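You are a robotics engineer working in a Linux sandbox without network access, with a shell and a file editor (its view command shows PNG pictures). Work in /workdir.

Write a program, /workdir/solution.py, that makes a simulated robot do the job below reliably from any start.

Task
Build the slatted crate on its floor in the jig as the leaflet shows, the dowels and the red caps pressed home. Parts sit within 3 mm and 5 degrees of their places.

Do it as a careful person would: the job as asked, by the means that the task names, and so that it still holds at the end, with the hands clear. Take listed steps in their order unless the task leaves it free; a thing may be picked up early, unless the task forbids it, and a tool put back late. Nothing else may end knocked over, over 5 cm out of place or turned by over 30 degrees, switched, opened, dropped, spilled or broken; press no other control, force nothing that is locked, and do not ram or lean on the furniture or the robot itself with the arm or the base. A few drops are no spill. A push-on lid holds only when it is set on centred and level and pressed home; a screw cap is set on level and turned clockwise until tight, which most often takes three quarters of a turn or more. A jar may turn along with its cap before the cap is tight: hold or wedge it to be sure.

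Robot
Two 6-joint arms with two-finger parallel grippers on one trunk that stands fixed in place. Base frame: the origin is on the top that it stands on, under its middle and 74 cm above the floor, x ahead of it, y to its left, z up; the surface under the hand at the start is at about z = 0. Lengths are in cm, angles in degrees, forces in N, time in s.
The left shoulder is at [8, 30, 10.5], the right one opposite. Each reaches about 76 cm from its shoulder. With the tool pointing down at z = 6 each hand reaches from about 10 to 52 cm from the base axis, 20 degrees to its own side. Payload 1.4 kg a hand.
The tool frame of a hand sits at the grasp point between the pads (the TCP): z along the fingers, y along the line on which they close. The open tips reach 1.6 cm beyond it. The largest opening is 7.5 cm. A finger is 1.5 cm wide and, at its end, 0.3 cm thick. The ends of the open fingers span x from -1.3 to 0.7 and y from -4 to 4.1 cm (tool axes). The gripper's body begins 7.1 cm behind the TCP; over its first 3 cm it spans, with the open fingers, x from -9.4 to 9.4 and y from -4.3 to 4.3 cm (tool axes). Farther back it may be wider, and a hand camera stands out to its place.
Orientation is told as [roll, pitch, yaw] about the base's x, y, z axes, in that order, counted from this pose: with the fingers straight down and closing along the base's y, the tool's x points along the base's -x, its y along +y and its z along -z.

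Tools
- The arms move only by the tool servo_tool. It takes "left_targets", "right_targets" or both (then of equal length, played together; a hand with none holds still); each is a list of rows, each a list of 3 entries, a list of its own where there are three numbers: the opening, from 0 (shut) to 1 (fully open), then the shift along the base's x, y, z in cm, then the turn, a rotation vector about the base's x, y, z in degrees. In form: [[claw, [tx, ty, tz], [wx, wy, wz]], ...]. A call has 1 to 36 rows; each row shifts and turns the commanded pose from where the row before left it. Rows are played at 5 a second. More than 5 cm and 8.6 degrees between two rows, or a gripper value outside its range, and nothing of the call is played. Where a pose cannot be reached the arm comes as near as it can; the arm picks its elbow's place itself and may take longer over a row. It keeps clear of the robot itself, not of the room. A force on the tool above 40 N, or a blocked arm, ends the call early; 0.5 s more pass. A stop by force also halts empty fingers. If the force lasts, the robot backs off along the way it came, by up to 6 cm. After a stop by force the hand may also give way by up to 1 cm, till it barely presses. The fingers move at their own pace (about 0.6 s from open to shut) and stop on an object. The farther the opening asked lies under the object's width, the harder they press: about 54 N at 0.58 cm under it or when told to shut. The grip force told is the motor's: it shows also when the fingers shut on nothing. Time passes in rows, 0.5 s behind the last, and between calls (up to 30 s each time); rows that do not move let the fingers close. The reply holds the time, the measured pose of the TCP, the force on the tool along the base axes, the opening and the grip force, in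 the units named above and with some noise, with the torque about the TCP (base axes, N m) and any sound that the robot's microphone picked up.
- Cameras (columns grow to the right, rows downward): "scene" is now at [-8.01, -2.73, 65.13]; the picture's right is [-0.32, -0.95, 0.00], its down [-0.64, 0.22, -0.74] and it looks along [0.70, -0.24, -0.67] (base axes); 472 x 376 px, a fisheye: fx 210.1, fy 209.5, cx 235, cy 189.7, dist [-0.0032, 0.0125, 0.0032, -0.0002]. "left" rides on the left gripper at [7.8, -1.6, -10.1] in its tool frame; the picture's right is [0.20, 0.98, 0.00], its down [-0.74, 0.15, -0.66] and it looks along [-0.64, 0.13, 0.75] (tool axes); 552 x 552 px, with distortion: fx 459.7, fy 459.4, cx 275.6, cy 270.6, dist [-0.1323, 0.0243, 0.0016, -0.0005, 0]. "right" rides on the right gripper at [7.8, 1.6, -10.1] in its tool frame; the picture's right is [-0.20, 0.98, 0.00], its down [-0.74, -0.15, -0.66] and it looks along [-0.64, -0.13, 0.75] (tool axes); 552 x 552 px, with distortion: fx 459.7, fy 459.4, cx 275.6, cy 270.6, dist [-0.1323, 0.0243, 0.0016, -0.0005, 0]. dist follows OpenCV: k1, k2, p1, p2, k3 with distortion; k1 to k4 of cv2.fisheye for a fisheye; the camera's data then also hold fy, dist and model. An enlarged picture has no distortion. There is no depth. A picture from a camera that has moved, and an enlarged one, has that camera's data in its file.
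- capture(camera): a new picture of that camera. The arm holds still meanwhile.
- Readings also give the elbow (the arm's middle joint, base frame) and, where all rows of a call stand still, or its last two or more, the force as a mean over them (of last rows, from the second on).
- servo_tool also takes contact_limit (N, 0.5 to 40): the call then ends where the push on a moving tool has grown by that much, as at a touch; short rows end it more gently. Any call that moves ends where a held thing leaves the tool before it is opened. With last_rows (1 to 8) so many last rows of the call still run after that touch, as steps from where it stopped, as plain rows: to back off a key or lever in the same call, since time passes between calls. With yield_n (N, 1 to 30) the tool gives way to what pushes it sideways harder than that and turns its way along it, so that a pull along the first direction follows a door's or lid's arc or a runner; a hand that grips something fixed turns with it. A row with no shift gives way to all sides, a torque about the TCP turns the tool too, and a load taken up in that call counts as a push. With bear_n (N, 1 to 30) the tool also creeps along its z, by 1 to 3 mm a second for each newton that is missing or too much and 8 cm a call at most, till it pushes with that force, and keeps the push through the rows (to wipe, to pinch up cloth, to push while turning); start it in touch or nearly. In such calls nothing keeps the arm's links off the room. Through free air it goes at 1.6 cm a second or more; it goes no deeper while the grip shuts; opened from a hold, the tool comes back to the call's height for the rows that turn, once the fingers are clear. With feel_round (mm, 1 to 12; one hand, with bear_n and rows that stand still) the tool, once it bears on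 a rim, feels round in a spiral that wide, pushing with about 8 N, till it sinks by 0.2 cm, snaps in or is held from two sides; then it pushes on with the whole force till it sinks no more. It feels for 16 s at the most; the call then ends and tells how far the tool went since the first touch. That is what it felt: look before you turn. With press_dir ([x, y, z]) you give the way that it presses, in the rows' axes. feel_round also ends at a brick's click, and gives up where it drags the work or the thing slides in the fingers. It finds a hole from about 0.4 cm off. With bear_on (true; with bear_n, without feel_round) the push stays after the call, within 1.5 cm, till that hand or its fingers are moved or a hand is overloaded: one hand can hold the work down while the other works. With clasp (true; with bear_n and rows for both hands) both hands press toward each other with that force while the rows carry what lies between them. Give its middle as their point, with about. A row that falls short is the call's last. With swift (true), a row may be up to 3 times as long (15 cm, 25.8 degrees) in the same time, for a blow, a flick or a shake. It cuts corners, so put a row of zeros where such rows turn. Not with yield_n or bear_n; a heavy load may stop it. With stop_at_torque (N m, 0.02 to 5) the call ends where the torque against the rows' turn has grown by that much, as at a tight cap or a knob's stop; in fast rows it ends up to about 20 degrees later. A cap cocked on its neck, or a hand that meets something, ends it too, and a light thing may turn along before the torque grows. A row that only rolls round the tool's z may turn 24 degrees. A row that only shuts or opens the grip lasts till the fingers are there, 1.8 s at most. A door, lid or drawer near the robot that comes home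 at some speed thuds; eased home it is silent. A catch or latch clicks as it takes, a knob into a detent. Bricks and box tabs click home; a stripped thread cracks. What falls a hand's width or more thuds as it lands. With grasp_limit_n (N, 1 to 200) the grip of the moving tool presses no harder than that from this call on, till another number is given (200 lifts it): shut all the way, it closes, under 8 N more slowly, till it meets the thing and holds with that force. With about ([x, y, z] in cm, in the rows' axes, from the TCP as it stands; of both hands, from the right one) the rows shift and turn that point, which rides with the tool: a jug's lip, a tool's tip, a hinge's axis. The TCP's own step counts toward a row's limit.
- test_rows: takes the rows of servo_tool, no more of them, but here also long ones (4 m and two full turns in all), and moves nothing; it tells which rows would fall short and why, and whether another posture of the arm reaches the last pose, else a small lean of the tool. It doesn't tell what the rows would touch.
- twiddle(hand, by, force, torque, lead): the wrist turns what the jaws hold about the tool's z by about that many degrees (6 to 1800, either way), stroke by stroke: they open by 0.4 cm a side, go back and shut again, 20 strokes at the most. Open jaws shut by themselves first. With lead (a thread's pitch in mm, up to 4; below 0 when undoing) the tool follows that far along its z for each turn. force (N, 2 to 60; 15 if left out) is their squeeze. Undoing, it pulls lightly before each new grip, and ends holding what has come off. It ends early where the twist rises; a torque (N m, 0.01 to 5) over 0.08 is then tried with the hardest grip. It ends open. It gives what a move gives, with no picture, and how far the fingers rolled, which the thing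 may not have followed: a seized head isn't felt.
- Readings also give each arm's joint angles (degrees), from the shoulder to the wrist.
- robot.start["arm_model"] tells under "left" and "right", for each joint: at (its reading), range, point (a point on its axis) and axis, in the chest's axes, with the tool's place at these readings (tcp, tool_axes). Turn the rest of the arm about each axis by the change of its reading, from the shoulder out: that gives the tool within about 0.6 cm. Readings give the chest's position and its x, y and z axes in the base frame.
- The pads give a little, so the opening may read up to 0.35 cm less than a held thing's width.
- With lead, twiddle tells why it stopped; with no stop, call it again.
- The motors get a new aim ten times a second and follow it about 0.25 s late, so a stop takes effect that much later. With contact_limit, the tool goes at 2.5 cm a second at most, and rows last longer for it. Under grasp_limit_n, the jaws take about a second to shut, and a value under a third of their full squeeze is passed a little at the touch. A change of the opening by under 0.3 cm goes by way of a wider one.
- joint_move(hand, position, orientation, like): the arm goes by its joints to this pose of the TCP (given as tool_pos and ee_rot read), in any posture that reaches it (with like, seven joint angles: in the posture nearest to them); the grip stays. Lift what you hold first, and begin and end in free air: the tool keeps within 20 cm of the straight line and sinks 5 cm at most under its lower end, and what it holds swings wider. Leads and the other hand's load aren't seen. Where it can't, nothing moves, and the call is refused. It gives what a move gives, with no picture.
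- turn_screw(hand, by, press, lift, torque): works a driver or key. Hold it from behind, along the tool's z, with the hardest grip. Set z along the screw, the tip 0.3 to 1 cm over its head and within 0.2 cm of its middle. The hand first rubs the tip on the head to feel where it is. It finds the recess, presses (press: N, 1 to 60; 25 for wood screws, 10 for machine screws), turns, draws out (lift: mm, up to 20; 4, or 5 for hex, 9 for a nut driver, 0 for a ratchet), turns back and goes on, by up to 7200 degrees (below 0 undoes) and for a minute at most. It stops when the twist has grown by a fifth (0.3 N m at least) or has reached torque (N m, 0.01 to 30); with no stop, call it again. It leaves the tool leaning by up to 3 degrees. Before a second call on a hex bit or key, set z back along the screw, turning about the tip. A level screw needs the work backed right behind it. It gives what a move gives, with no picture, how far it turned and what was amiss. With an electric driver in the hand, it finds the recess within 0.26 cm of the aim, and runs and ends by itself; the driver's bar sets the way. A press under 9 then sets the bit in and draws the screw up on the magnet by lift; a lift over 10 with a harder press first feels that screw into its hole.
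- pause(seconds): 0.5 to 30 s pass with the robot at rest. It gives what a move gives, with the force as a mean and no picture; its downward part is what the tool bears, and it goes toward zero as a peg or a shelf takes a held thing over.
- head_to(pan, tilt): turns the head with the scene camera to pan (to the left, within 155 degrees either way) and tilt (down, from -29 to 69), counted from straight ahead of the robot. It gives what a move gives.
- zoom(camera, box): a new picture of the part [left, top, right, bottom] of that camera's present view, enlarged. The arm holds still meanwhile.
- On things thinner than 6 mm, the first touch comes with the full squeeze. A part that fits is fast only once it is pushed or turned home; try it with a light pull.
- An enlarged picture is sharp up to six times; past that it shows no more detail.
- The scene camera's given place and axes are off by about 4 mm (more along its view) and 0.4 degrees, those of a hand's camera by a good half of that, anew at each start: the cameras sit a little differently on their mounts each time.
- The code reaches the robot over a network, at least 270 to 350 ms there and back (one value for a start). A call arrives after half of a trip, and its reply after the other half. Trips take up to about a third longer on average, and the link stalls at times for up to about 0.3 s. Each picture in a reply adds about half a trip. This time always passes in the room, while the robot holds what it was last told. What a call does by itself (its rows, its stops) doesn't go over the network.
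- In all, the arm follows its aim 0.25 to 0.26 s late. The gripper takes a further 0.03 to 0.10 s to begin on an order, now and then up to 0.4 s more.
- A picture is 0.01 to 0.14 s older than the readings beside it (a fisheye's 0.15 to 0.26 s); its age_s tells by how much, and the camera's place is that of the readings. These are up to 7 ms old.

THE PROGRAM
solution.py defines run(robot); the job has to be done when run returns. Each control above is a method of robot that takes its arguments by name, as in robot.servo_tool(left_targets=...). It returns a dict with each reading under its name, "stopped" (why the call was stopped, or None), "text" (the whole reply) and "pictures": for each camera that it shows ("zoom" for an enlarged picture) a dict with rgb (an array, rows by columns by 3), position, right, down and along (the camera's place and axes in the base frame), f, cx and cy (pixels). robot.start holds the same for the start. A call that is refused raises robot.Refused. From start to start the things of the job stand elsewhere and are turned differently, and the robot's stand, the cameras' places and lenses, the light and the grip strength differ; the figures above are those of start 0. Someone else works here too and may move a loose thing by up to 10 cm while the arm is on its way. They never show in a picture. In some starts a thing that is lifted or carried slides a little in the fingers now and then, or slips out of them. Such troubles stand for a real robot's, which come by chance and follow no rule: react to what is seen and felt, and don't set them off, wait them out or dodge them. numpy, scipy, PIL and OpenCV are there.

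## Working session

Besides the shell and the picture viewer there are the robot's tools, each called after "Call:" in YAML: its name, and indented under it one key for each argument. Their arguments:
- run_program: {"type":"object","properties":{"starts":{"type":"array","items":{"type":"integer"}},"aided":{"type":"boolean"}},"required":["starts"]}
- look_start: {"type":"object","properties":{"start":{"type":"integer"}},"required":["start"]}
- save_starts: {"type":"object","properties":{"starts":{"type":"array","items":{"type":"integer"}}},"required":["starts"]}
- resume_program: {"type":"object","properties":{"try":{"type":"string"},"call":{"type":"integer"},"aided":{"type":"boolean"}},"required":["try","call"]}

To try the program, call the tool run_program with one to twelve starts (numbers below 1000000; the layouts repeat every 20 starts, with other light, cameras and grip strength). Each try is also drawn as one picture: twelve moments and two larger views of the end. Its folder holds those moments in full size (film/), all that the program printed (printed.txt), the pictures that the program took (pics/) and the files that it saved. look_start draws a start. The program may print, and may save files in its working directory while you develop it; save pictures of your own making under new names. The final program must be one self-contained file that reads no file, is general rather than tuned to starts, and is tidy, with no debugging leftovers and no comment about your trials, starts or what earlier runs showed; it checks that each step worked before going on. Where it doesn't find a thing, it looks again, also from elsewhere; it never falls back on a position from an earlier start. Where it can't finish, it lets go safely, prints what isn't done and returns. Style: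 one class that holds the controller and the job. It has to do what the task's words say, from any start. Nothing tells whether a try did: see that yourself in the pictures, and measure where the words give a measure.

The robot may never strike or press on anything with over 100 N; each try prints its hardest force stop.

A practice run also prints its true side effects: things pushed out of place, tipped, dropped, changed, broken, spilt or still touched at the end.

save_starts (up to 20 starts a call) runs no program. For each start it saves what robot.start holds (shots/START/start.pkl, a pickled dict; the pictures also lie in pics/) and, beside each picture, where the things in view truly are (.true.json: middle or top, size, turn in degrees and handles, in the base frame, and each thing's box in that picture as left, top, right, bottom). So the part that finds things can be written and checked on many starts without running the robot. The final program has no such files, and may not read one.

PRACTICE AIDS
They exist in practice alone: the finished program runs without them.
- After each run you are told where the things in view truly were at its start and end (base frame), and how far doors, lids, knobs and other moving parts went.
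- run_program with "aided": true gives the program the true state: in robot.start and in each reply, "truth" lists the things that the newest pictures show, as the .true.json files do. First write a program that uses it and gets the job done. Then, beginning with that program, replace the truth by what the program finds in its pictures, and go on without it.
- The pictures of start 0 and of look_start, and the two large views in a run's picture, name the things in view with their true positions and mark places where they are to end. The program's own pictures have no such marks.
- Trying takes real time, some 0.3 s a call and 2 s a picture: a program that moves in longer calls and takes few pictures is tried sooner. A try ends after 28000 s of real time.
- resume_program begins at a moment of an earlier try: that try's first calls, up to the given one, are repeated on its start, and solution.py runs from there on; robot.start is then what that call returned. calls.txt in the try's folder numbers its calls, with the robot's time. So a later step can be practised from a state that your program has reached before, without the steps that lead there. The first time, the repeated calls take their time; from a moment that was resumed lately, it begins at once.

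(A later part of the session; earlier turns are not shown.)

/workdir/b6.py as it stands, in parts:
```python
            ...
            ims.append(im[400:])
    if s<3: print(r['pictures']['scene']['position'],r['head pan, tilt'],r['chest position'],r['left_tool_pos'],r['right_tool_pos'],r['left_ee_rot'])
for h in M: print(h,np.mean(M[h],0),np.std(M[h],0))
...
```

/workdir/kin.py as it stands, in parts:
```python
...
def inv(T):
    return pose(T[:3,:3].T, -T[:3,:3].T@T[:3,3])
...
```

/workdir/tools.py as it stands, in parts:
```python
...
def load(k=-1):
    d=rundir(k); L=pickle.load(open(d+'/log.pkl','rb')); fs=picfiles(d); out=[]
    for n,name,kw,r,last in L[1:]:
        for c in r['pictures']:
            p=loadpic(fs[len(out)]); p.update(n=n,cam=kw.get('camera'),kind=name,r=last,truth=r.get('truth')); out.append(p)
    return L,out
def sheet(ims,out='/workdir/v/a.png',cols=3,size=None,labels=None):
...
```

View /workdir/v/a.png

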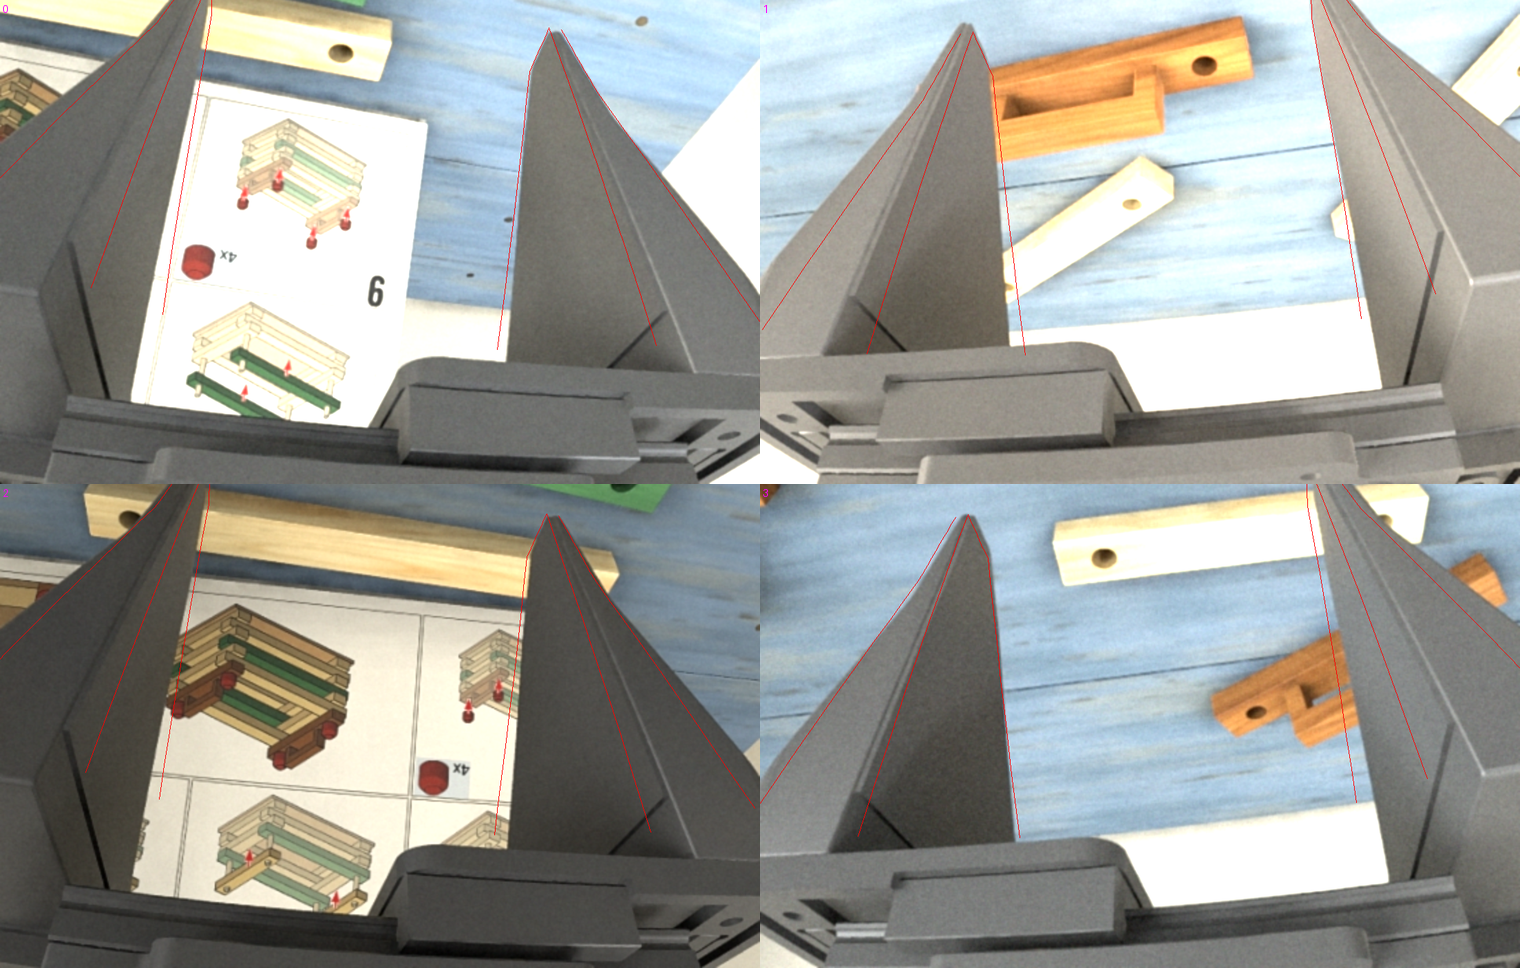

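```bash
cd /workdir && cat > src/a_geo.py <<'EOF'
"""Builds the slatted crate: four dowels, six layers of slats, four caps.

One Kalman filter holds the errors of the arms and cameras and the poses of all
parts. Each picture corrects it, by fitting the parts' outlines to its edges.
Grasps and paths are planned against that model, and each step is checked by
sight, grip width and sound before the next. Lengths are in cm, angles in radians.
"""
import itertools
import math
from functools import lru_cache
from types import SimpleNamespace as Record

import cv2
import numpy as np
from scipy import ndimage
from scipy.spatial import ConvexHull
from scipy.spatial.transform import Rotation

DEG = math.pi / 180
EX, EY, EZ = np.eye(3)


# ---------------------------------------------------------------- poses

def pose(R=np.eye(3), p=(0, 0, 0)):
    T = np.eye(4)
    T[:3, :3], T[:3, 3] = R, p
    return T


def turn(vector):
    return cv2.Rodrigues(np.asarray(vector, float))[0]


def turn_vector(R):
    return Rotation.from_matrix(R).as_rotvec()


def hinge(axis, angle, p=(0, 0, 0)):
    """The pose at p, turned about the x, y or z axis (0, 1, 2)."""
    T, i, j = np.eye(4), (axis + 1) % 3, (axis + 2) % 3
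    T[i, i] = T[j, j] = math.cos(angle)
    T[j, i] = math.sin(angle)
    T[i, j], T[:3, 3] = -T[j, i], p
    return T


def inverse(T):
    return pose(T[:3, :3].T, -T[:3, 3] @ T[:3, :3])


def carry(T, points):
    return np.asarray(points, float) @ T[:3, :3].T + T[:3, 3]


def shifted(T, shift):
    return pose(T[:3, :3], T[:3, 3] + shift)


def small(step):
    """The pose for a shift and a turn vector, given as six numbers."""
    return pose(turn(step[3:]), step[:3])


def as_step(T):
    return np.r_[T[:3, 3], turn_vector(T[:3, :3])]


def straight(A, B, shift=1.0, angle=4 * DEG):
    """Poses from A (left out) to B, in steps of at most this shift and angle."""
    step = as_step(inverse(A) @ B)
    count = int(max(size(step[:3]) / shift, size(step[3:]) / angle)) + 1
    return [A @ small(step * (k + 1) / count) for k in range(count)]


def twist_map(T):
    """Takes a small step in the frame T to the same step in T's parent frame."""
    A = np.zeros((6, 6))
    A[:3, :3] = A[3:, 3:] = T[:3, :3]
    A[:3, 3:] = np.cross(T[:3, 3], T[:3, :3].T).T
    return A


def size(vectors):
    return np.linalg.norm(vectors, axis=-1)


def unit(vectors):
    return vectors / (size(vectors)[..., None] + 1e-12)


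def heading(vector):
    return math.atan2(vector[1], vector[0])


def circle(count):
    angles = np.arange(count) * 2 * math.pi / count
    return np.c_[np.cos(angles), np.sin(angles), np.zeros(count)]


# ---------------------------------------------------------------- solids
# A solid is an array [piece, face, 4] of the planes that bound its convex pieces.

FACES = 8


def corners(low, high):
    return np.array(list(itertools.product(*zip(low, high))), float)


def lattice(low, high, spacing):
    axes = [np.linspace(a, b, math.ceil((b - a) / spacing - 1e-6) + 1) for a, b in zip(low, high)]
    return np.stack(np.meshgrid(*axes, indexing="ij"), -1).reshape(-1, 3)


def block(low, high, *cuts):
    """A box, less what lies beyond the cuts (each a point and an outward direction)."""
    planes = [np.r_[-axis, a] for axis, a in zip(np.eye(3), low)]
    planes += [np.r_[axis, -b] for axis, b in zip(np.eye(3), high)]
    planes += [np.r_[out, -np.dot(out, point)] / size(out) for point, out in cuts]
    return np.array([planes + planes[:FACES - len(planes)]])


def column(radius, bottom, top):
    sides = np.c_[circle(6), np.full(6, -radius)]
    return np.array([np.r_[sides, [[0, 0, -1, bottom], [0, 0, 1, -top]]]])


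def placed(solid, T):
    return solid @ inverse(T)


def beyond(solid, points):
    """How far each point lies outside each plane: [piece, face, point]."""
    flat = solid.reshape(-1, 4)
    return (flat[:, :3] @ points.T + flat[:, 3:]).reshape(len(solid), FACES, -1)


def clearance(solid, balls):
    """The least gap between a solid and balls (x, y, z, radius)."""
    if not len(balls):
        return 99.0
    return (beyond(solid, balls[:, :3]).max(1).min(0) - balls[:, 3]).min()


def hidden(solid, eye, points, margin=0.0):
    """Which points the solid, grown by the margin, hides from the eye."""
    at_eye = beyond(solid, eye[None]) - margin
    outside = at_eye.max((1, 2)) > 0
    if not outside.any() or not len(points):
        return np.zeros(len(points), bool)
    at_eye, at_point = at_eye[outside], beyond(solid[outside], points) - margin
    share = at_eye / (at_eye - at_point + 1e-12)
    enter = np.where(at_eye > 0, np.where(at_point > 0, 2, share), 0).max(1)
    leave = np.where((at_eye <= 0) & (at_point > 0), share, 1).min(1)
    return (enter < leave).any(0)


def grown(solid, margin):
    return solid - np.array([0, 0, 0, margin])


def balls_at(points, radius):
    return np.c_[points, np.broadcast_to(radius, len(points))]


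def carry_balls(T, balls):
    return np.c_[carry(T, balls[:, :3]), balls[:, 3]]


# ---------------------------------------------------------------- the arms

SIDE = {"left": 1.0, "right": -1.0}
OTHER = {"left": "right", "right": "left"}
FOOT = {hand: np.array([6.0, 30 * side, 0]) for hand, side in SIDE.items()}
SHOULDER_OUT, SHOULDER_UP = 2.0, 10.5
UPPER_ARM, FOREARM, FOREARM_BEND, WRIST = 26.4, 25.224, 13.76 * DEG, 7.35
FOREARM_END = FOREARM * np.array([-math.sin(FOREARM_BEND), 0, math.cos(FOREARM_BEND)])
TOOL_TIP = np.array([4.4, 0, 16.675])
JOINT_MIN = np.array([-148, -88, 23, -88, 8, -118]) * DEG
JOINT_MAX = np.array([173, 118, 165, 88, 172, 118]) * DEG
STIFFNESS = np.array([250, 370, 370, 11, 9, 6]) * 100.0        # N cm per radian
FRICTION_LAG = np.array([0.1, 0.27, 0.27, 0.37, 0.6, 0.65]) * DEG
FULL_GAP = 7.5
POINT_DOWN = np.diag([-1.0, 1.0, -1.0, 1.0])
CAMERA_MOUNT = {
    "left": small(np.r_[7.82, -1.61, -10.03, np.array([-34.36, -27.95, 74.66]) * DEG]),
    "right": small(np.r_[7.82, 1.61, -10.03, np.array([-29.51, -36.24, 96.78]) * DEG]),
}
LINK_SOLIDS = [
    block((-4, -4.5, -10.5), (5.5, 4.5, 4)),
    block((-3.3, -3.5, -3), (3.3, 3.5, 29.7)),
    np.r_[block((-9.2, -4.8, -3.5), (3.4, 4.8, 9), ((3.4, 0, 1.5), (1, 0, 1)), ((-9.2, 0, 4), (-1, 0, -1))),
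          block((-9, -3.4, 6), (-3, 3.4, 27.5))],
    np.r_[block((-3.2, -3.8, -3.2), (3.2, 3.8, 4.5)), block((-8.3, -3.2, 2), (-2.5, 3.2, 10.4))],
]
PALM_SOLID = np.r_[
    block((-9.7, -4.5, -9.2), (0.8, 4.5, -6.3)),
    placed(column(2.9, -20, -9), pose(p=(-4.4, 0, 0))),
]
FINGER_SOLID = np.r_[
    block((-7.5, 0, -0.5), (0.65, 0.6, 1.65), ((-0.7, 0, 1.65), (-1, 0, 0.89)), ((0, 0.28, 1.65), (0, 1, 0.15))),
    block((-7.5, 0, -6.3), (0.65, 2, -0.5), ((-0.7, 0, 1.65), (-1, 0, 0.89)), ((0, 0.6, -0.5), (0, 1, 0.29))),
    block((-9.8, 0, -6.3), (-4.5, 2, -3.2), ((-5, 0, -3.2), (-0.38, 0, 1))),
]


def link_poses(hand, q):
    """The frames behind each of the six joints, then the tool's."""
    side = SIDE[hand]
    steps = [
        hinge(2, -side * q[0], FOOT[hand] + SHOULDER_UP * EZ),
        hinge(1, q[1], (SHOULDER_OUT, 0, 0)),
        hinge(1, q[2], (0, 0, UPPER_ARM)),
        hinge(1, q[3], FOREARM_END),
        hinge(0, -side * (q[4] - math.pi / 2), (0, 0, WRIST)),
        hinge(2, -side * q[5]),
        pose(p=TOOL_TIP),
    ]
    return np.array(list(itertools.accumulate(steps, np.matmul)))


def tool_pose(hand, q):
    return link_poses(hand, q)[6]


def joint_twists(hand, links):
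    """The step of the tool, in the base frame, per radian of each joint."""
    side = SIDE[hand]
    axes = links[range(6), :3, [2, 1, 1, 1, 0, 2]] * np.array([[-side], [1], [1], [1], [-side], [-side]])
    return np.r_[np.cross(links[:6, :3, 3], axes).T, axes.T]


def levers(hand, links, point):
    """The torque on each joint per newton that pushes down on the point."""
    twists = joint_twists(hand, links)
    return -(twists[2] + twists[3] * point[1] - twists[4] * point[0])


def joints_for(hand, T):
    """The joint angles for a tool pose; None beyond the arm's length."""
    side, R = SIDE[hand], T[:3, :3]
    x, y, z = T[:3, 3] - R @ TOOL_TIP - FOOT[hand]
    swing = math.atan2(y, x)
    R = hinge(2, -swing)[:3, :3] @ R
    pitch = math.atan2(R[0, 2], R[2, 2]) % (2 * math.pi)
    R = hinge(1, -pitch)[:3, :3] @ R
    out = math.hypot(x, y) - SHOULDER_OUT - WRIST * math.sin(pitch)
    up = z - SHOULDER_UP - WRIST * math.cos(pitch)
    cosine = (out * out + up * up - UPPER_ARM ** 2 - FOREARM ** 2) / (2 * UPPER_ARM * FOREARM)
    if abs(cosine) >= 1:
        return None
    elbow = math.acos(cosine)
    shoulder = math.atan2(out, up) - math.atan2(FOREARM * math.sin(elbow), UPPER_ARM + FOREARM * cosine)
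    elbow += FOREARM_BEND
    return np.array([-side * swing, shoulder, elbow, pitch - shoulder - elbow,
                     math.pi / 2 - side * math.atan2(-R[1, 2], R[2, 2]), -side * math.atan2(-R[0, 1], R[0, 0])])


def joint_room(q):
    """The angle that is left to the nearest joint stop."""
    return min((q - JOINT_MIN).min(), (JOINT_MAX - q).min())


def aimed(p, yaw, pitch=0.0, roll=0.0):
    """A tool pose: fingers down, their tips then pitched toward the yaw's heading."""
    return hinge(2, yaw, p) @ hinge(0, roll) @ hinge(1, -pitch) @ POINT_DOWN


@lru_cache(maxsize=None)
def gripper(hand, gap):
    """The hand's solid in the tool frame, and the points of it that can lie lowest."""
    side = -SIDE[hand]
    finger = placed(FINGER_SOLID, pose(p=(0, gap / 2, 0)))
    camera = corners((-1.35, -1.35, -2.7), (1.35, 1.35, 0.05))
    strut = placed(block((1, -0.6, -12.7), (12.5, 0.6, -10.7)), hinge(2, side * 0.137, (-4.4, 0, 0)))
    solid = np.r_[finger, finger * [1, -1, 1, 1], PALM_SOLID, strut,
                  placed(block(camera[0], camera[-1]), CAMERA_MOUNT[hand])]
    tips = corners((-0.7, -gap / 2 - 0.28, 1.65), (0.65, gap / 2 + 0.28, 1.65))[::2]
    wide = max(4.5, gap / 2 + 2)
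    bulges = np.r_[corners((-9.8, -wide, -9.2), (0.8, wide, -5.1)), carry(CAMERA_MOUNT[hand], camera)]
    return Record(solid=solid, tips=tips, bulges=bulges)


def arm_solid(links):
    return np.concatenate([placed(solid, T) for solid, T in zip(LINK_SOLIDS, links)])


def arm_balls(hand, links):
    """Balls that cover an arm: five for its upper arm, then the rest."""
    spans = [(1, (0, 0, 0), (0, 0, 21), 5, 3.7), (2, (0, 0, 0), (-6, 0, 6), 3, 5.5),
             (2, (-6, 0, 10), (-6, 0, 24.5), 5, 4.2), (3, (-6, 0, 7), (0, 0, 7), 3, 4),
             (6, (-4.4, 0, -14), (-4.4, 0, -8), 3, 4), (6, (-7.5, 0, -7), (-1.5, 0, -7), 3, 5.5),
             (6, (-2, 0, -3), (0, 0, 0), 2, 4), (6, (1, 0, -11.5), (8.6, -1.8 * SIDE[hand], -11), 3, 2.3)]
    return np.concatenate([balls_at(carry(links[k], np.linspace(a, b, n)), r) for k, a, b, n, r in spans])

EOF
cat > src/b_parts.py <<'EOF'

# ---------------------------------------------------------------- the kit
# A bar's frame is in the middle of its slat, x along it. The floor's is between
# its four holes, level with their mouths. Dowels and caps have theirs at the foot.

SLAT_HALF_WIDTH, SLAT_THICK = 1.2, 1.6
DOWEL_LENGTH, DOWEL_RADIUS, DOWEL_DEPTH = 12.4, 0.5, 1.6
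CAP_HEIGHT, CAP_RADIUS, CAP_DEPTH = 2.1, 1.2, 1.2
SNAP_TRAVEL = 0.4
FLOOR_TOP, RACK_FOOT, RACK_TOP = 2.8, 0.6, 3.2
DOWEL_TOP = DOWEL_LENGTH - DOWEL_DEPTH
SOCKETS = np.array([[6.0, 10, 0], [6, -10, 0], [-6, 10, 0], [-6, -10, 0]])
LONG_SIDES, SHORT_SIDES = [(0, 1), (2, 3)], [(0, 2), (1, 3)]
LAYERS = ["long", "short", "green", "short", "long", "handle"]


def edge_marks(a, b, spacing=0.7, inset=0.25):
    """Points along an edge, short of its ends, each with the edge's direction."""
    a, b = np.array(a, float), np.array(b, float)
    along = unit(b - a)
    count = int(np.clip(size(b - a) / spacing, 4, 22))
    return np.c_[np.linspace(a + inset * along, b - inset * along, count), np.tile(along, (count, 1))]


def box_shape(name, colour, boxes, holes=(), reach=0.0, plain=()):
    """A part made of boxes; holes are (centre, radius, 1 in a top face or -1 in a bottom face)."""
    edges = []
    for low, high in boxes:
        span = np.array([low, high], float)
        for axis, first, second in itertools.product(range(3), (0, 1), (0, 1)):
            u, v = (axis + 1) % 3, (axis + 2) % 3
            ends = span.copy()
            ends[:, u], ends[:, v] = span[first, u], span[second, v]
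            normals = np.eye(3)[[u, v]] * [[2 * first - 1], [2 * second - 1]]
            edges.append(Record(marks=edge_marks(*ends), normals=normals, widths=(span[1] - span[0])[[v, u]]))
    boxes = list(boxes) + list(plain)
    skin = []
    for low, high in boxes:
        points = lattice(low, high, 0.6 if reach else 1.0)
        skin.append(points[(np.isclose(points, low) | np.isclose(points, high)).any(1)])
    return Record(name=name, colour=colour, edges=edges, holes=holes, rings=None, reach=reach,
                  solid=np.concatenate([block(*box) for box in boxes]),
                  hull=np.concatenate([corners(*box) for box in boxes]), balls=balls_at(np.concatenate(skin), 0.0))


def bar_shape(name, colour, reach, extra=(), plain=()):
    half = np.array([reach + 2, SLAT_HALF_WIDTH, SLAT_THICK / 2])
    holes = [(np.array([end * reach, 0, face * half[2]]), 0.565, face) for face in (1, -1) for end in (1, -1)]
    return box_shape(name, colour, [(-half, half), *extra], holes, reach, plain)


def round_shape(name, colour, profile):
    """A turned part, from its radius at each height."""
    rings = np.concatenate([circle(32) * radius + height * EZ for height, radius in profile])
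    top, radius = np.max(profile, 0)
    if top > 4 * radius:
        balls = balls_at(lattice((0, 0, 0.4), (0, 0, top - 0.4), 0.4), radius)
    else:
        balls = balls_at(np.r_[rings[::2], rings[::4] * [0.5, 0.5, 1], [[0, 0, 0], [0, 0, top]]], 0.0)
    return Record(name=name, colour=colour, edges=[], holes=(), rings=rings, reach=0.0,
                  solid=column(radius, 0, top), hull=rings[::4], balls=balls)


BATTENS = [((-8, y - 1.2, -1.6), (8, y + 1.2, 0)) for y in (-10, 10)]
SHAPES = {shape.name: shape for shape in [
    bar_shape("long", "wood", 10.0),
    bar_shape("green", "green", 10.0),
    bar_shape("short", "wood", 6.0),
    bar_shape("handle", "brown", 6.0, [((-4, -0.6, 2.8), (4, 0.6, 3.8))],
              [((-4, -0.6, 0.8), (-2.8, 0.6, 2.8)), ((2.8, -0.6, 0.8), (4, 0.6, 2.8))]),
    round_shape("dowel", "wood", [(0, 0.39), (0.11, DOWEL_RADIUS), (12.29, DOWEL_RADIUS), (DOWEL_LENGTH, 0.39)]),
    round_shape("cap", "red", [(0, CAP_RADIUS), (1.7, CAP_RADIUS), (CAP_HEIGHT, 0.85)]),
    box_shape("floor", "wood", BATTENS, [(socket, 0.53, 1) for socket in SOCKETS],
              plain=[((-8, -12, -2.2), (8, 12, -1.62))]),
]}
FINGER_OUTLINE = [(-4.0, 0, -2.1), (-0.65, 0, 1.65), (0.65, 0, 1.65),
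                  (0.65, 0.25, 1.65), (0.65, 0.55, -0.4), (0.65, 1.5, -3.9)]


def finger_outline():
    """The edges of the open fingers that their own camera sees against the room."""
    line = np.array(FINGER_OUTLINE) + FULL_GAP / 2 * EY
    return [edge_marks(a * flip, b * flip, 0.25, 0.08)
            for flip in ([1, 1, 1], [1, -1, 1]) for a, b in zip(line, line[1:])]


def outline(shape, eye, focal):
    """The edges of a part that face the eye (in the part's frame), each as rows of point and direction."""
    if shape.rings is not None:
        return round_outline(shape.rings, eye)
    lines = []
    for edge in shape.edges:
        sight = eye - edge.marks[:, :3]
        pixels = sight @ edge.normals.T * edge.widths * focal / (sight ** 2).sum(1, keepdims=True)
        narrow, wide = pixels.min(1), pixels.max(1)
        lines.append(edge.marks[(wide > 3) & ((narrow < 0) | (narrow > 3.5))])
    for centre, radius, face in shape.holes:
        if unit(eye - centre)[2] * face > 0.3:
            lines.append(np.c_[centre + radius * circle(16), np.cross(EZ, circle(16))])
    return lines


def round_outline(rings, eye):
    sight = unit(rings.mean(0) - eye)
    across = unit(np.cross(sight, EZ + 1e-3 * EX))
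    rays = rings - eye
    flat = rays @ np.array([across, np.cross(sight, across)]).T / (rays @ sight)[:, None]
    rim = rings[ConvexHull(flat).vertices]
    lines, ends = [], []
    for a, b in zip(rim, np.roll(rim, -1, 0)):
        if size(b - a) > 1:
            lines.append(edge_marks(a, b, 0.3, 0.15))
        else:
            ends.append(np.r_[(a + b) / 2, unit(b - a)])
    ends = np.array(ends)
    upper = ends[:, 2] > rings[:, 2].max() / 2
    return lines + [ends[upper], ends[~upper]]

EOF
cat > src/c_vis.py <<'EOF'

# ---------------------------------------------------------------- cameras and edges

OPPONENT = np.array([[1 / 3, 1 / 3, 1 / 3], [0.7, -0.7, 0], [0.4, 0.4, -0.8]], np.float32)


def make_view(picture):
    rgb = np.asarray(picture["rgb"], np.float32)
    axes = np.array([picture["right"], picture["down"], picture["along"]]).T
    told = pose(Rotation.from_matrix(axes).as_matrix(), picture["position"])
    return Record(rgb=rgb, tones=cv2.GaussianBlur(rgb @ OPPONENT.T, (0, 0), 0.7), fields={}, told=told, T=told,
                  focal=np.array([picture["f"], picture.get("fy", picture["f"])], float),
                  centre=np.array([picture["cx"], picture["cy"]], float),
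                  model=picture.get("model"), dist=picture.get("dist"))


def pixels(view, rays):
    """Where points, given in the camera's frame, fall in the picture."""
    k = view.dist
    if view.model == "fisheye":
        angle = np.arctan2(size(rays[..., :2]), rays[..., 2])[..., None]
        flat = unit(rays[..., :2]) * angle * np.polyval([k[3], k[2], k[1], k[0], 1], angle ** 2)
    else:
        flat = rays[..., :2] / np.maximum(rays[..., 2:], 1e-3)
        if view.model:
            x, y = flat[..., :1], flat[..., 1:]
            square = np.minimum(x * x + y * y, 4)
            flat = flat * (1 + square * (k[0] + square * (k[1] + square * k[4])) + 2 * (k[2] * y + k[3] * x))
            flat = flat + square * [k[3], k[2]]
    return flat * view.focal + view.centre


def project(view, points):
    return pixels(view, carry(inverse(view.T), points))


def in_frame(view, uv, border=3):
    return ((uv > border) & (uv < np.array(view.rgb.shape[1::-1]) - 1 - border)).all(-1)


def sample(image, uv):
    uv = np.clip(uv, -1e4, 1e4).astype(np.float32)
    return cv2.remap(image, uv, None, cv2.INTER_LINEAR, borderMode=cv2.BORDER_REPLICATE)


def edge_worth(step, brightness):
    """From 0 to 1: how clear a step in tone across two pixels is."""
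    contrast = np.maximum(step / (brightness + 25) - 0.02, 0)
    return contrast / (contrast + 0.06)


def edge_field(view, blur):
    """Edge strength with its doubled direction, smeared out for a coarse search."""
    if not view.fields:
        gx, gy = (cv2.Sobel(view.tones, -1, *order) / 4 for order in ((1, 0), (0, 1)))
        field = np.dstack([(gx * gx - gy * gy).sum(2), 2 * (gx * gy).sum(2)])
        view.fields[0] = unit(field) * edge_worth(np.sqrt(size(field)), view.tones[..., 0])[..., None] ** 2
    if blur not in view.fields:
        view.fields[blur] = cv2.GaussianBlur(view.fields[0], (0, 0), blur) * math.hypot(blur, 1.5) / 1.5
    return view.fields[blur]


def linearise(view, Y, marks):
    """Pixels of the marks at pose Y, their edges' normals, and their motion per step of Y."""
    R = Y[:3, :3]
    rays = carry(Y, marks[:, :3])
    uv = pixels(view, rays + 0.01 * np.r_[[[0, 0, 0]], R.T][:, None])
    slide = (uv[1:] - uv[0]).transpose(1, 2, 0) / 0.01
    along = unit(np.einsum("nij,nj->ni", slide, marks[:, 3:6]))
    return uv[0], along[:, ::-1] * [1, -1], np.concatenate([slide, np.cross(marks[:, None, :3], slide)], 2)


def nearest_edges(view, uv, normals, spread):
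    """For each mark the offset of the likeliest edge along its normal, and that edge's worth."""
    offsets = np.arange(-2.5 * spread - 2, 2.5 * spread + 2.1, 0.5)
    lines = uv[:, None] + offsets[:, None] * normals[:, None]
    along = (normals[:, ::-1] * [1.2, -1.2])[:, None]
    tones = (sample(view.tones, lines + along) + sample(view.tones, lines - along)) / 2
    steps = size(tones[:, 4:] - tones[:, :-4])
    before, here, after = steps[:, :-2], steps[:, 1:-1], steps[:, 2:]
    worth = edge_worth(here, tones[:, 3:-3, 0]) * ((here >= before) & (here > after))
    offsets = offsets[3:-3]
    best = np.arange(len(uv)), (worth * np.exp(-0.5 * (offsets / spread) ** 2)).argmax(1)
    bend = np.maximum(2 * here[best] - before[best] - after[best], 1e-3)
    return offsets[best[1]] + np.clip((after[best] - before[best]) / bend, -1, 1) / 4, worth[best]


def refine(view, Y, prior, marks, step, spreads):
    """Pulls the marks onto the picture's edges, from the pose Y plus a step."""
    line = marks[:, 6].astype(int)
    for spread in spreads:
        uv, normals, motion = linearise(view, Y @ small(step), marks)
        offset, worth = nearest_edges(view, uv, normals, spread)
        worth = worth * in_frame(view, uv)
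        rows = np.einsum("ni,nij->nj", normals, motion)
        target = offset + rows @ step
        shared = 0.3 ** 2 + (0.012 * size(rows[:, :3])) ** 2
        trust = worth / (0.4 ** 2 + shared * np.bincount(line, worth)[line] / 2)
        for scale in (spread, spread * 0.6):
            agree = 1 / (1 + ((target - rows @ step) / scale) ** 2) ** 2
            weighted = rows.T * trust * agree
            step = np.linalg.solve(weighted @ rows + prior, weighted @ target)
    hits = worth * np.exp(-0.5 * ((target - rows @ step) / 0.9) ** 2)
    root = np.sqrt(trust * agree)
    return Record(step=step, rows=rows * root[:, None], target=target * root, hits=hits, marks=marks,
                  support=hits.mean(), surprise=step @ prior @ step)


def fit_outline(view, Y, covariance, marks_at):
    """Fits an outline whose pose in the camera's frame is about Y. None if too little of it shows."""
    marks = marks_at(Y)
    if len(marks) < 12:
        return None
    covariance = covariance + 1e-9 * np.eye(6)
    prior = np.linalg.inv(covariance)
    uv, normals, motion = linearise(view, Y, marks)
    rows = np.einsum("ni,nij->nj", normals, motion)
    doubt = math.sqrt(((rows @ covariance) * rows).sum(1).max())
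    blur = int(np.clip(round(doubt / 5), 1, 7))
    starts = [np.zeros(6)]
    if doubt > 1.5:
        draws = np.random.default_rng(0).normal(0, 1.3, (int(np.clip(150 * doubt, 400, 4000)), 6))
        steps = draws @ np.linalg.cholesky(covariance).T
        some = slice(None, None, len(marks) // 100 + 1)
        facing = np.c_[normals[some, 0] ** 2 - normals[some, 1] ** 2, 2 * normals[some].prod(1)]
        spots = uv[some] + (steps @ motion[some].reshape(-1, 6).T).reshape(len(steps), -1, 2)
        score = np.clip((sample(edge_field(view, blur), spots) * facing).sum(2), 0, 1).mean(1)
        moves = steps @ rows[some].T
        for _ in range(3 if doubt < 6 else 7):
            best = score.argmax()
            starts.append(steps[best])
            score[np.abs(moves - moves[best]).max(1) < 2 + 2 * blur] = -1
    spreads = [s for s in (10, 6, 3.5) if s < 2.5 * blur] + [2, 1.3]
    fit = max((refine(view, Y, prior, marks, start, spreads) for start in starts),
              key=lambda fit: fit.support - 0.008 * fit.surprise)
    marks = marks_at(Y @ small(fit.step)) if doubt > 1.5 else marks
    return refine(view, Y, prior, marks, fit.step, [1.3, 1.3]) if len(marks) >= 12 else None


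def stack_lines(lines):
    """One row per mark: point, direction, and the number of its line."""
    return np.concatenate([np.c_[line, np.full(len(line), k)] for k, line in enumerate(lines)])

EOF
cat > lib2.py <<'EOF'
import os
os.environ['OMP_NUM_THREADS']='1'; os.environ['OPENBLAS_NUM_THREADS']='1'
from tools import *
import time
for _f in sorted(glob.glob('/workdir/src/[a-w]_*.py')): exec(compile(open(_f).read(),_f,'exec'))
from scipy.optimize import least_squares
def draw(view,fits,k=2,gain=1.0):
    im=cv2.resize(np.clip(view.rgb*gain,0,255).astype(np.uint8),None,fx=k,fy=k,interpolation=cv2.INTER_CUBIC)
    for Y,f in fits:
        uv=(pixels(view,carry(Y@small(f.step),f.marks[:,:3]))+.5)*k-.5
        for p,h in zip(uv,f.hits): cv2.circle(im,tuple(int(round(c*8)) for c in np.clip(p,-9999,9999)),9,(0,255,0) if h>0.3 else (255,0,0),-1,cv2.LINE_AA,3)
    return im
EOF
cat > c1.py <<'EOF'
from lib2 import *
import lib2
V=[]
for s in range(20):
    r=pickle.load(open(f'shots/{s}/start.pkl','rb'))
    for h in SIDE: V.append((h,make_view(r['pictures'][h])))
S=np.diag([.2,.2,.35,.005,.005,.005])**2
def geom(p): return [(p[0],0,-2.1),(p[1],0,p[2]),(p[3],0,p[2]),(p[3],p[4],p[2]),(p[3],p[5],-0.4),(p[3],p[6],-3.9)]
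p=np.array([-4,-.65,1.65,.65,.25,.55,1.5])
for it in range(4):
    lib2.FINGER_OUTLINE=geom(p); F=[]; t=time.time()
    allm=stack_lines(finger_outline())
    for h,v in V:
        Y=inverse(CAMERA_MOUNT[h]); A=twist_map(CAMERA_MOUNT[h])
        f=fit_outline(v,Y,A@S@A.T,lambda Y:allm); F.append((Y,f))
    E=np.array([twist_map(Y)@f.step for Y,f in F]); print(p,(time.time()-t)/40,'support',np.sort([f.support for _,f in F])[[0,1,2,20]],'mean',E.mean(0)*[10,10,10,57,57,57],'sd',E.std(0)*[10,10,10,57,57,57])
    # Schur update of geometry
    H=np.eye(7)*1/0.2**2; g=np.zeros(7)
    def pts(p):
        line=np.array(geom(p))+3.75*EY; out=[]; k=0
        for flip in ([1,1,1],[1,-1,1]):
            for a,b in zip(line,line[1:]):
                n=(allm[:,6]==k).sum(); k+=1; u=unit(b-a); out.append(np.linspace(a+.08*u,b-.08*u,n)*flip)
        return np.concatenate(out)
    dP=np.stack([(pts(p+1e-4*e)-pts(p))/1e-4 for e in np.eye(7)],-1)
    for (h,v),(Y,f) in zip(V,F):
        A=twist_map(CAMERA_MOUNT[h]); G=np.einsum('ni,nij->nj',f.rows[:,:3],dP); C=np.linalg.inv(np.eye(len(G))+f.rows@A@S@A.T@f.rows.T)
        H+=G.T@C@G; g+=G.T@C@f.target
    p=p+np.linalg.solve(H,g)
print(np.sqrt(np.diag(np.linalg.inv(H))))
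k=np.argsort([f.support for _,f in F])[[0,1,2,20]]
sheet([draw(V[i][1],[F[i]],2,1.4)[280:880] for i in k],cols=2,size=700)
EOF
python c1.py
```

```text
[-4.   -0.65  1.65  0.65  0.25  0.55  1.5 ] 0.04544752836227417 support [0.34 0.34 0.34 0.41] mean [-0.21  0.6  -2.19 -0.16 -0.03 -0.04] sd [1.32 1.29 2.35 0.08 0.07 0.16]
[-3.85 -0.62  1.62  0.61  0.26  0.58  1.51] 0.019700682163238524 support [0.39 0.39 0.4  0.46] mean [-0.2   0.12 -1.52 -0.11 -0.03 -0.07] sd [1.32 1.29 2.36 0.08 0.07 0.16]
[-3.73 -0.59  1.61  0.59  0.27  0.61  1.52] 0.018090635538101196 support [0.42 0.42 0.42 0.49] mean [-0.2   0.09 -1.22 -0.07 -0.04 -0.07] sd [1.33 1.28 2.4  0.08 0.08 0.15]
[-3.64 -0.59  1.61  0.59  0.27  0.62  1.52] 0.019275277853012085 support [0.44 0.44 0.45 0.51] mean [-0.21  0.13 -1.06 -0.04 -0.03 -0.09] sd [1.33 1.3  2.41 0.08 0.08 0.16]
[0.06 0.04 0.04 0.04 0.   0.01 0.02]
```

View /workdir/v/a.png

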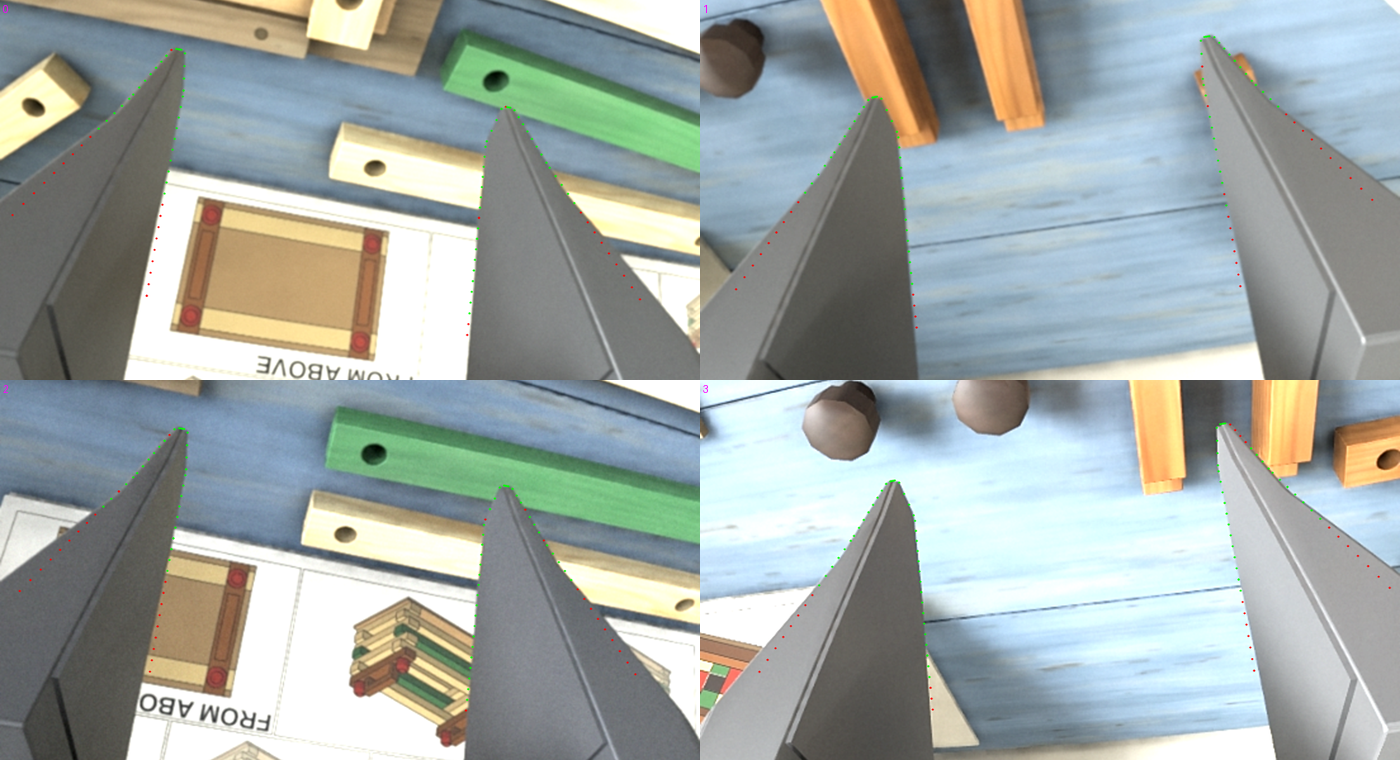

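```bash
cd /workdir && sed -i 's/^def geom.*/def geom(p): return [(p[0],p[6],0.0),(p[1],0,p[2]),(p[3],0,p[2]),(p[3],p[4],p[2]),(p[3],p[5],0.0)]/; s/^p=np.array.*/p=np.array([-1.95,-.6,1.6,.58,.27,.55,0.])/; s/range(4):/range(7):/' c1.py && python c1.py | tail -3
cat > c2.py <<'EOF'
from lib2 import *
L,P=load('006_start21')
Q=[p for p in P if p['cam']!='scene']
print(len(P),len(Q),[ (p['cam'],p['kind']) for p in P[:8]])
k=np.linspace(0,len(Q)-1,20).astype(int)
sheet([Q[i]['rgb'] for i in k],cols=5,size=276,labels=k)
print([(t['name'],t['centre'],t['yaw']) for t in L[0][3].get('truth') or []])
EOF
python c2.py
```

```text
[-1.91 -0.49  1.54  0.62  0.28  0.55  0.01] 0.010629880428314208 support [0.58 0.62 0.62 0.73] mean [-0.24 -0.05 -0.14  0.   -0.02 -0.06] sd [1.34 1.3  2.42 0.07 0.08 0.16]
[-1.91 -0.49  1.54  0.62  0.28  0.55  0.01] 0.010775142908096313 support [0.58 0.62 0.62 0.73] mean [-0.24 -0.05 -0.14  0.   -0.02 -0.06] sd [1.34 1.3  2.42 0.07 0.08 0.16]
[0.07 0.04 0.04 0.04 0.   0.01 0.01]
104 94 [('scene', 'capture'), ('scene', 'zoom'), ('scene', 'capture'), ('scene', 'zoom'), ('scene', 'capture'), ('scene', 'zoom'), ('scene', 'capture'), ('scene', 'zoom')]Traceback (most recent call last):
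  File "/workdir/c2.py", line 6, in <module>
    sheet([Q[i]['rgb'] for i in k],cols=5,size=276,labels=k)
    ~~~~~^^^^^^^^^^^^^^^^^^^^^^^^^^^^^^^^^^^^^^^^^^^^^^^^^^^
  File "/workdir/tools.py", line 27, in sheet
    W.paste(i,((j%cols)*w,(j//cols)*h)); ImageDraw.Draw(W).text(((j%cols)*w+3,(j//cols)*h+3),str(labels[j] if labels else j),fill=(255,0,255))
                                                                                                              ^^^^^^
ValueError: The truth value of an array with more than one element is ambiguous. Use a.any() or a.all()
```

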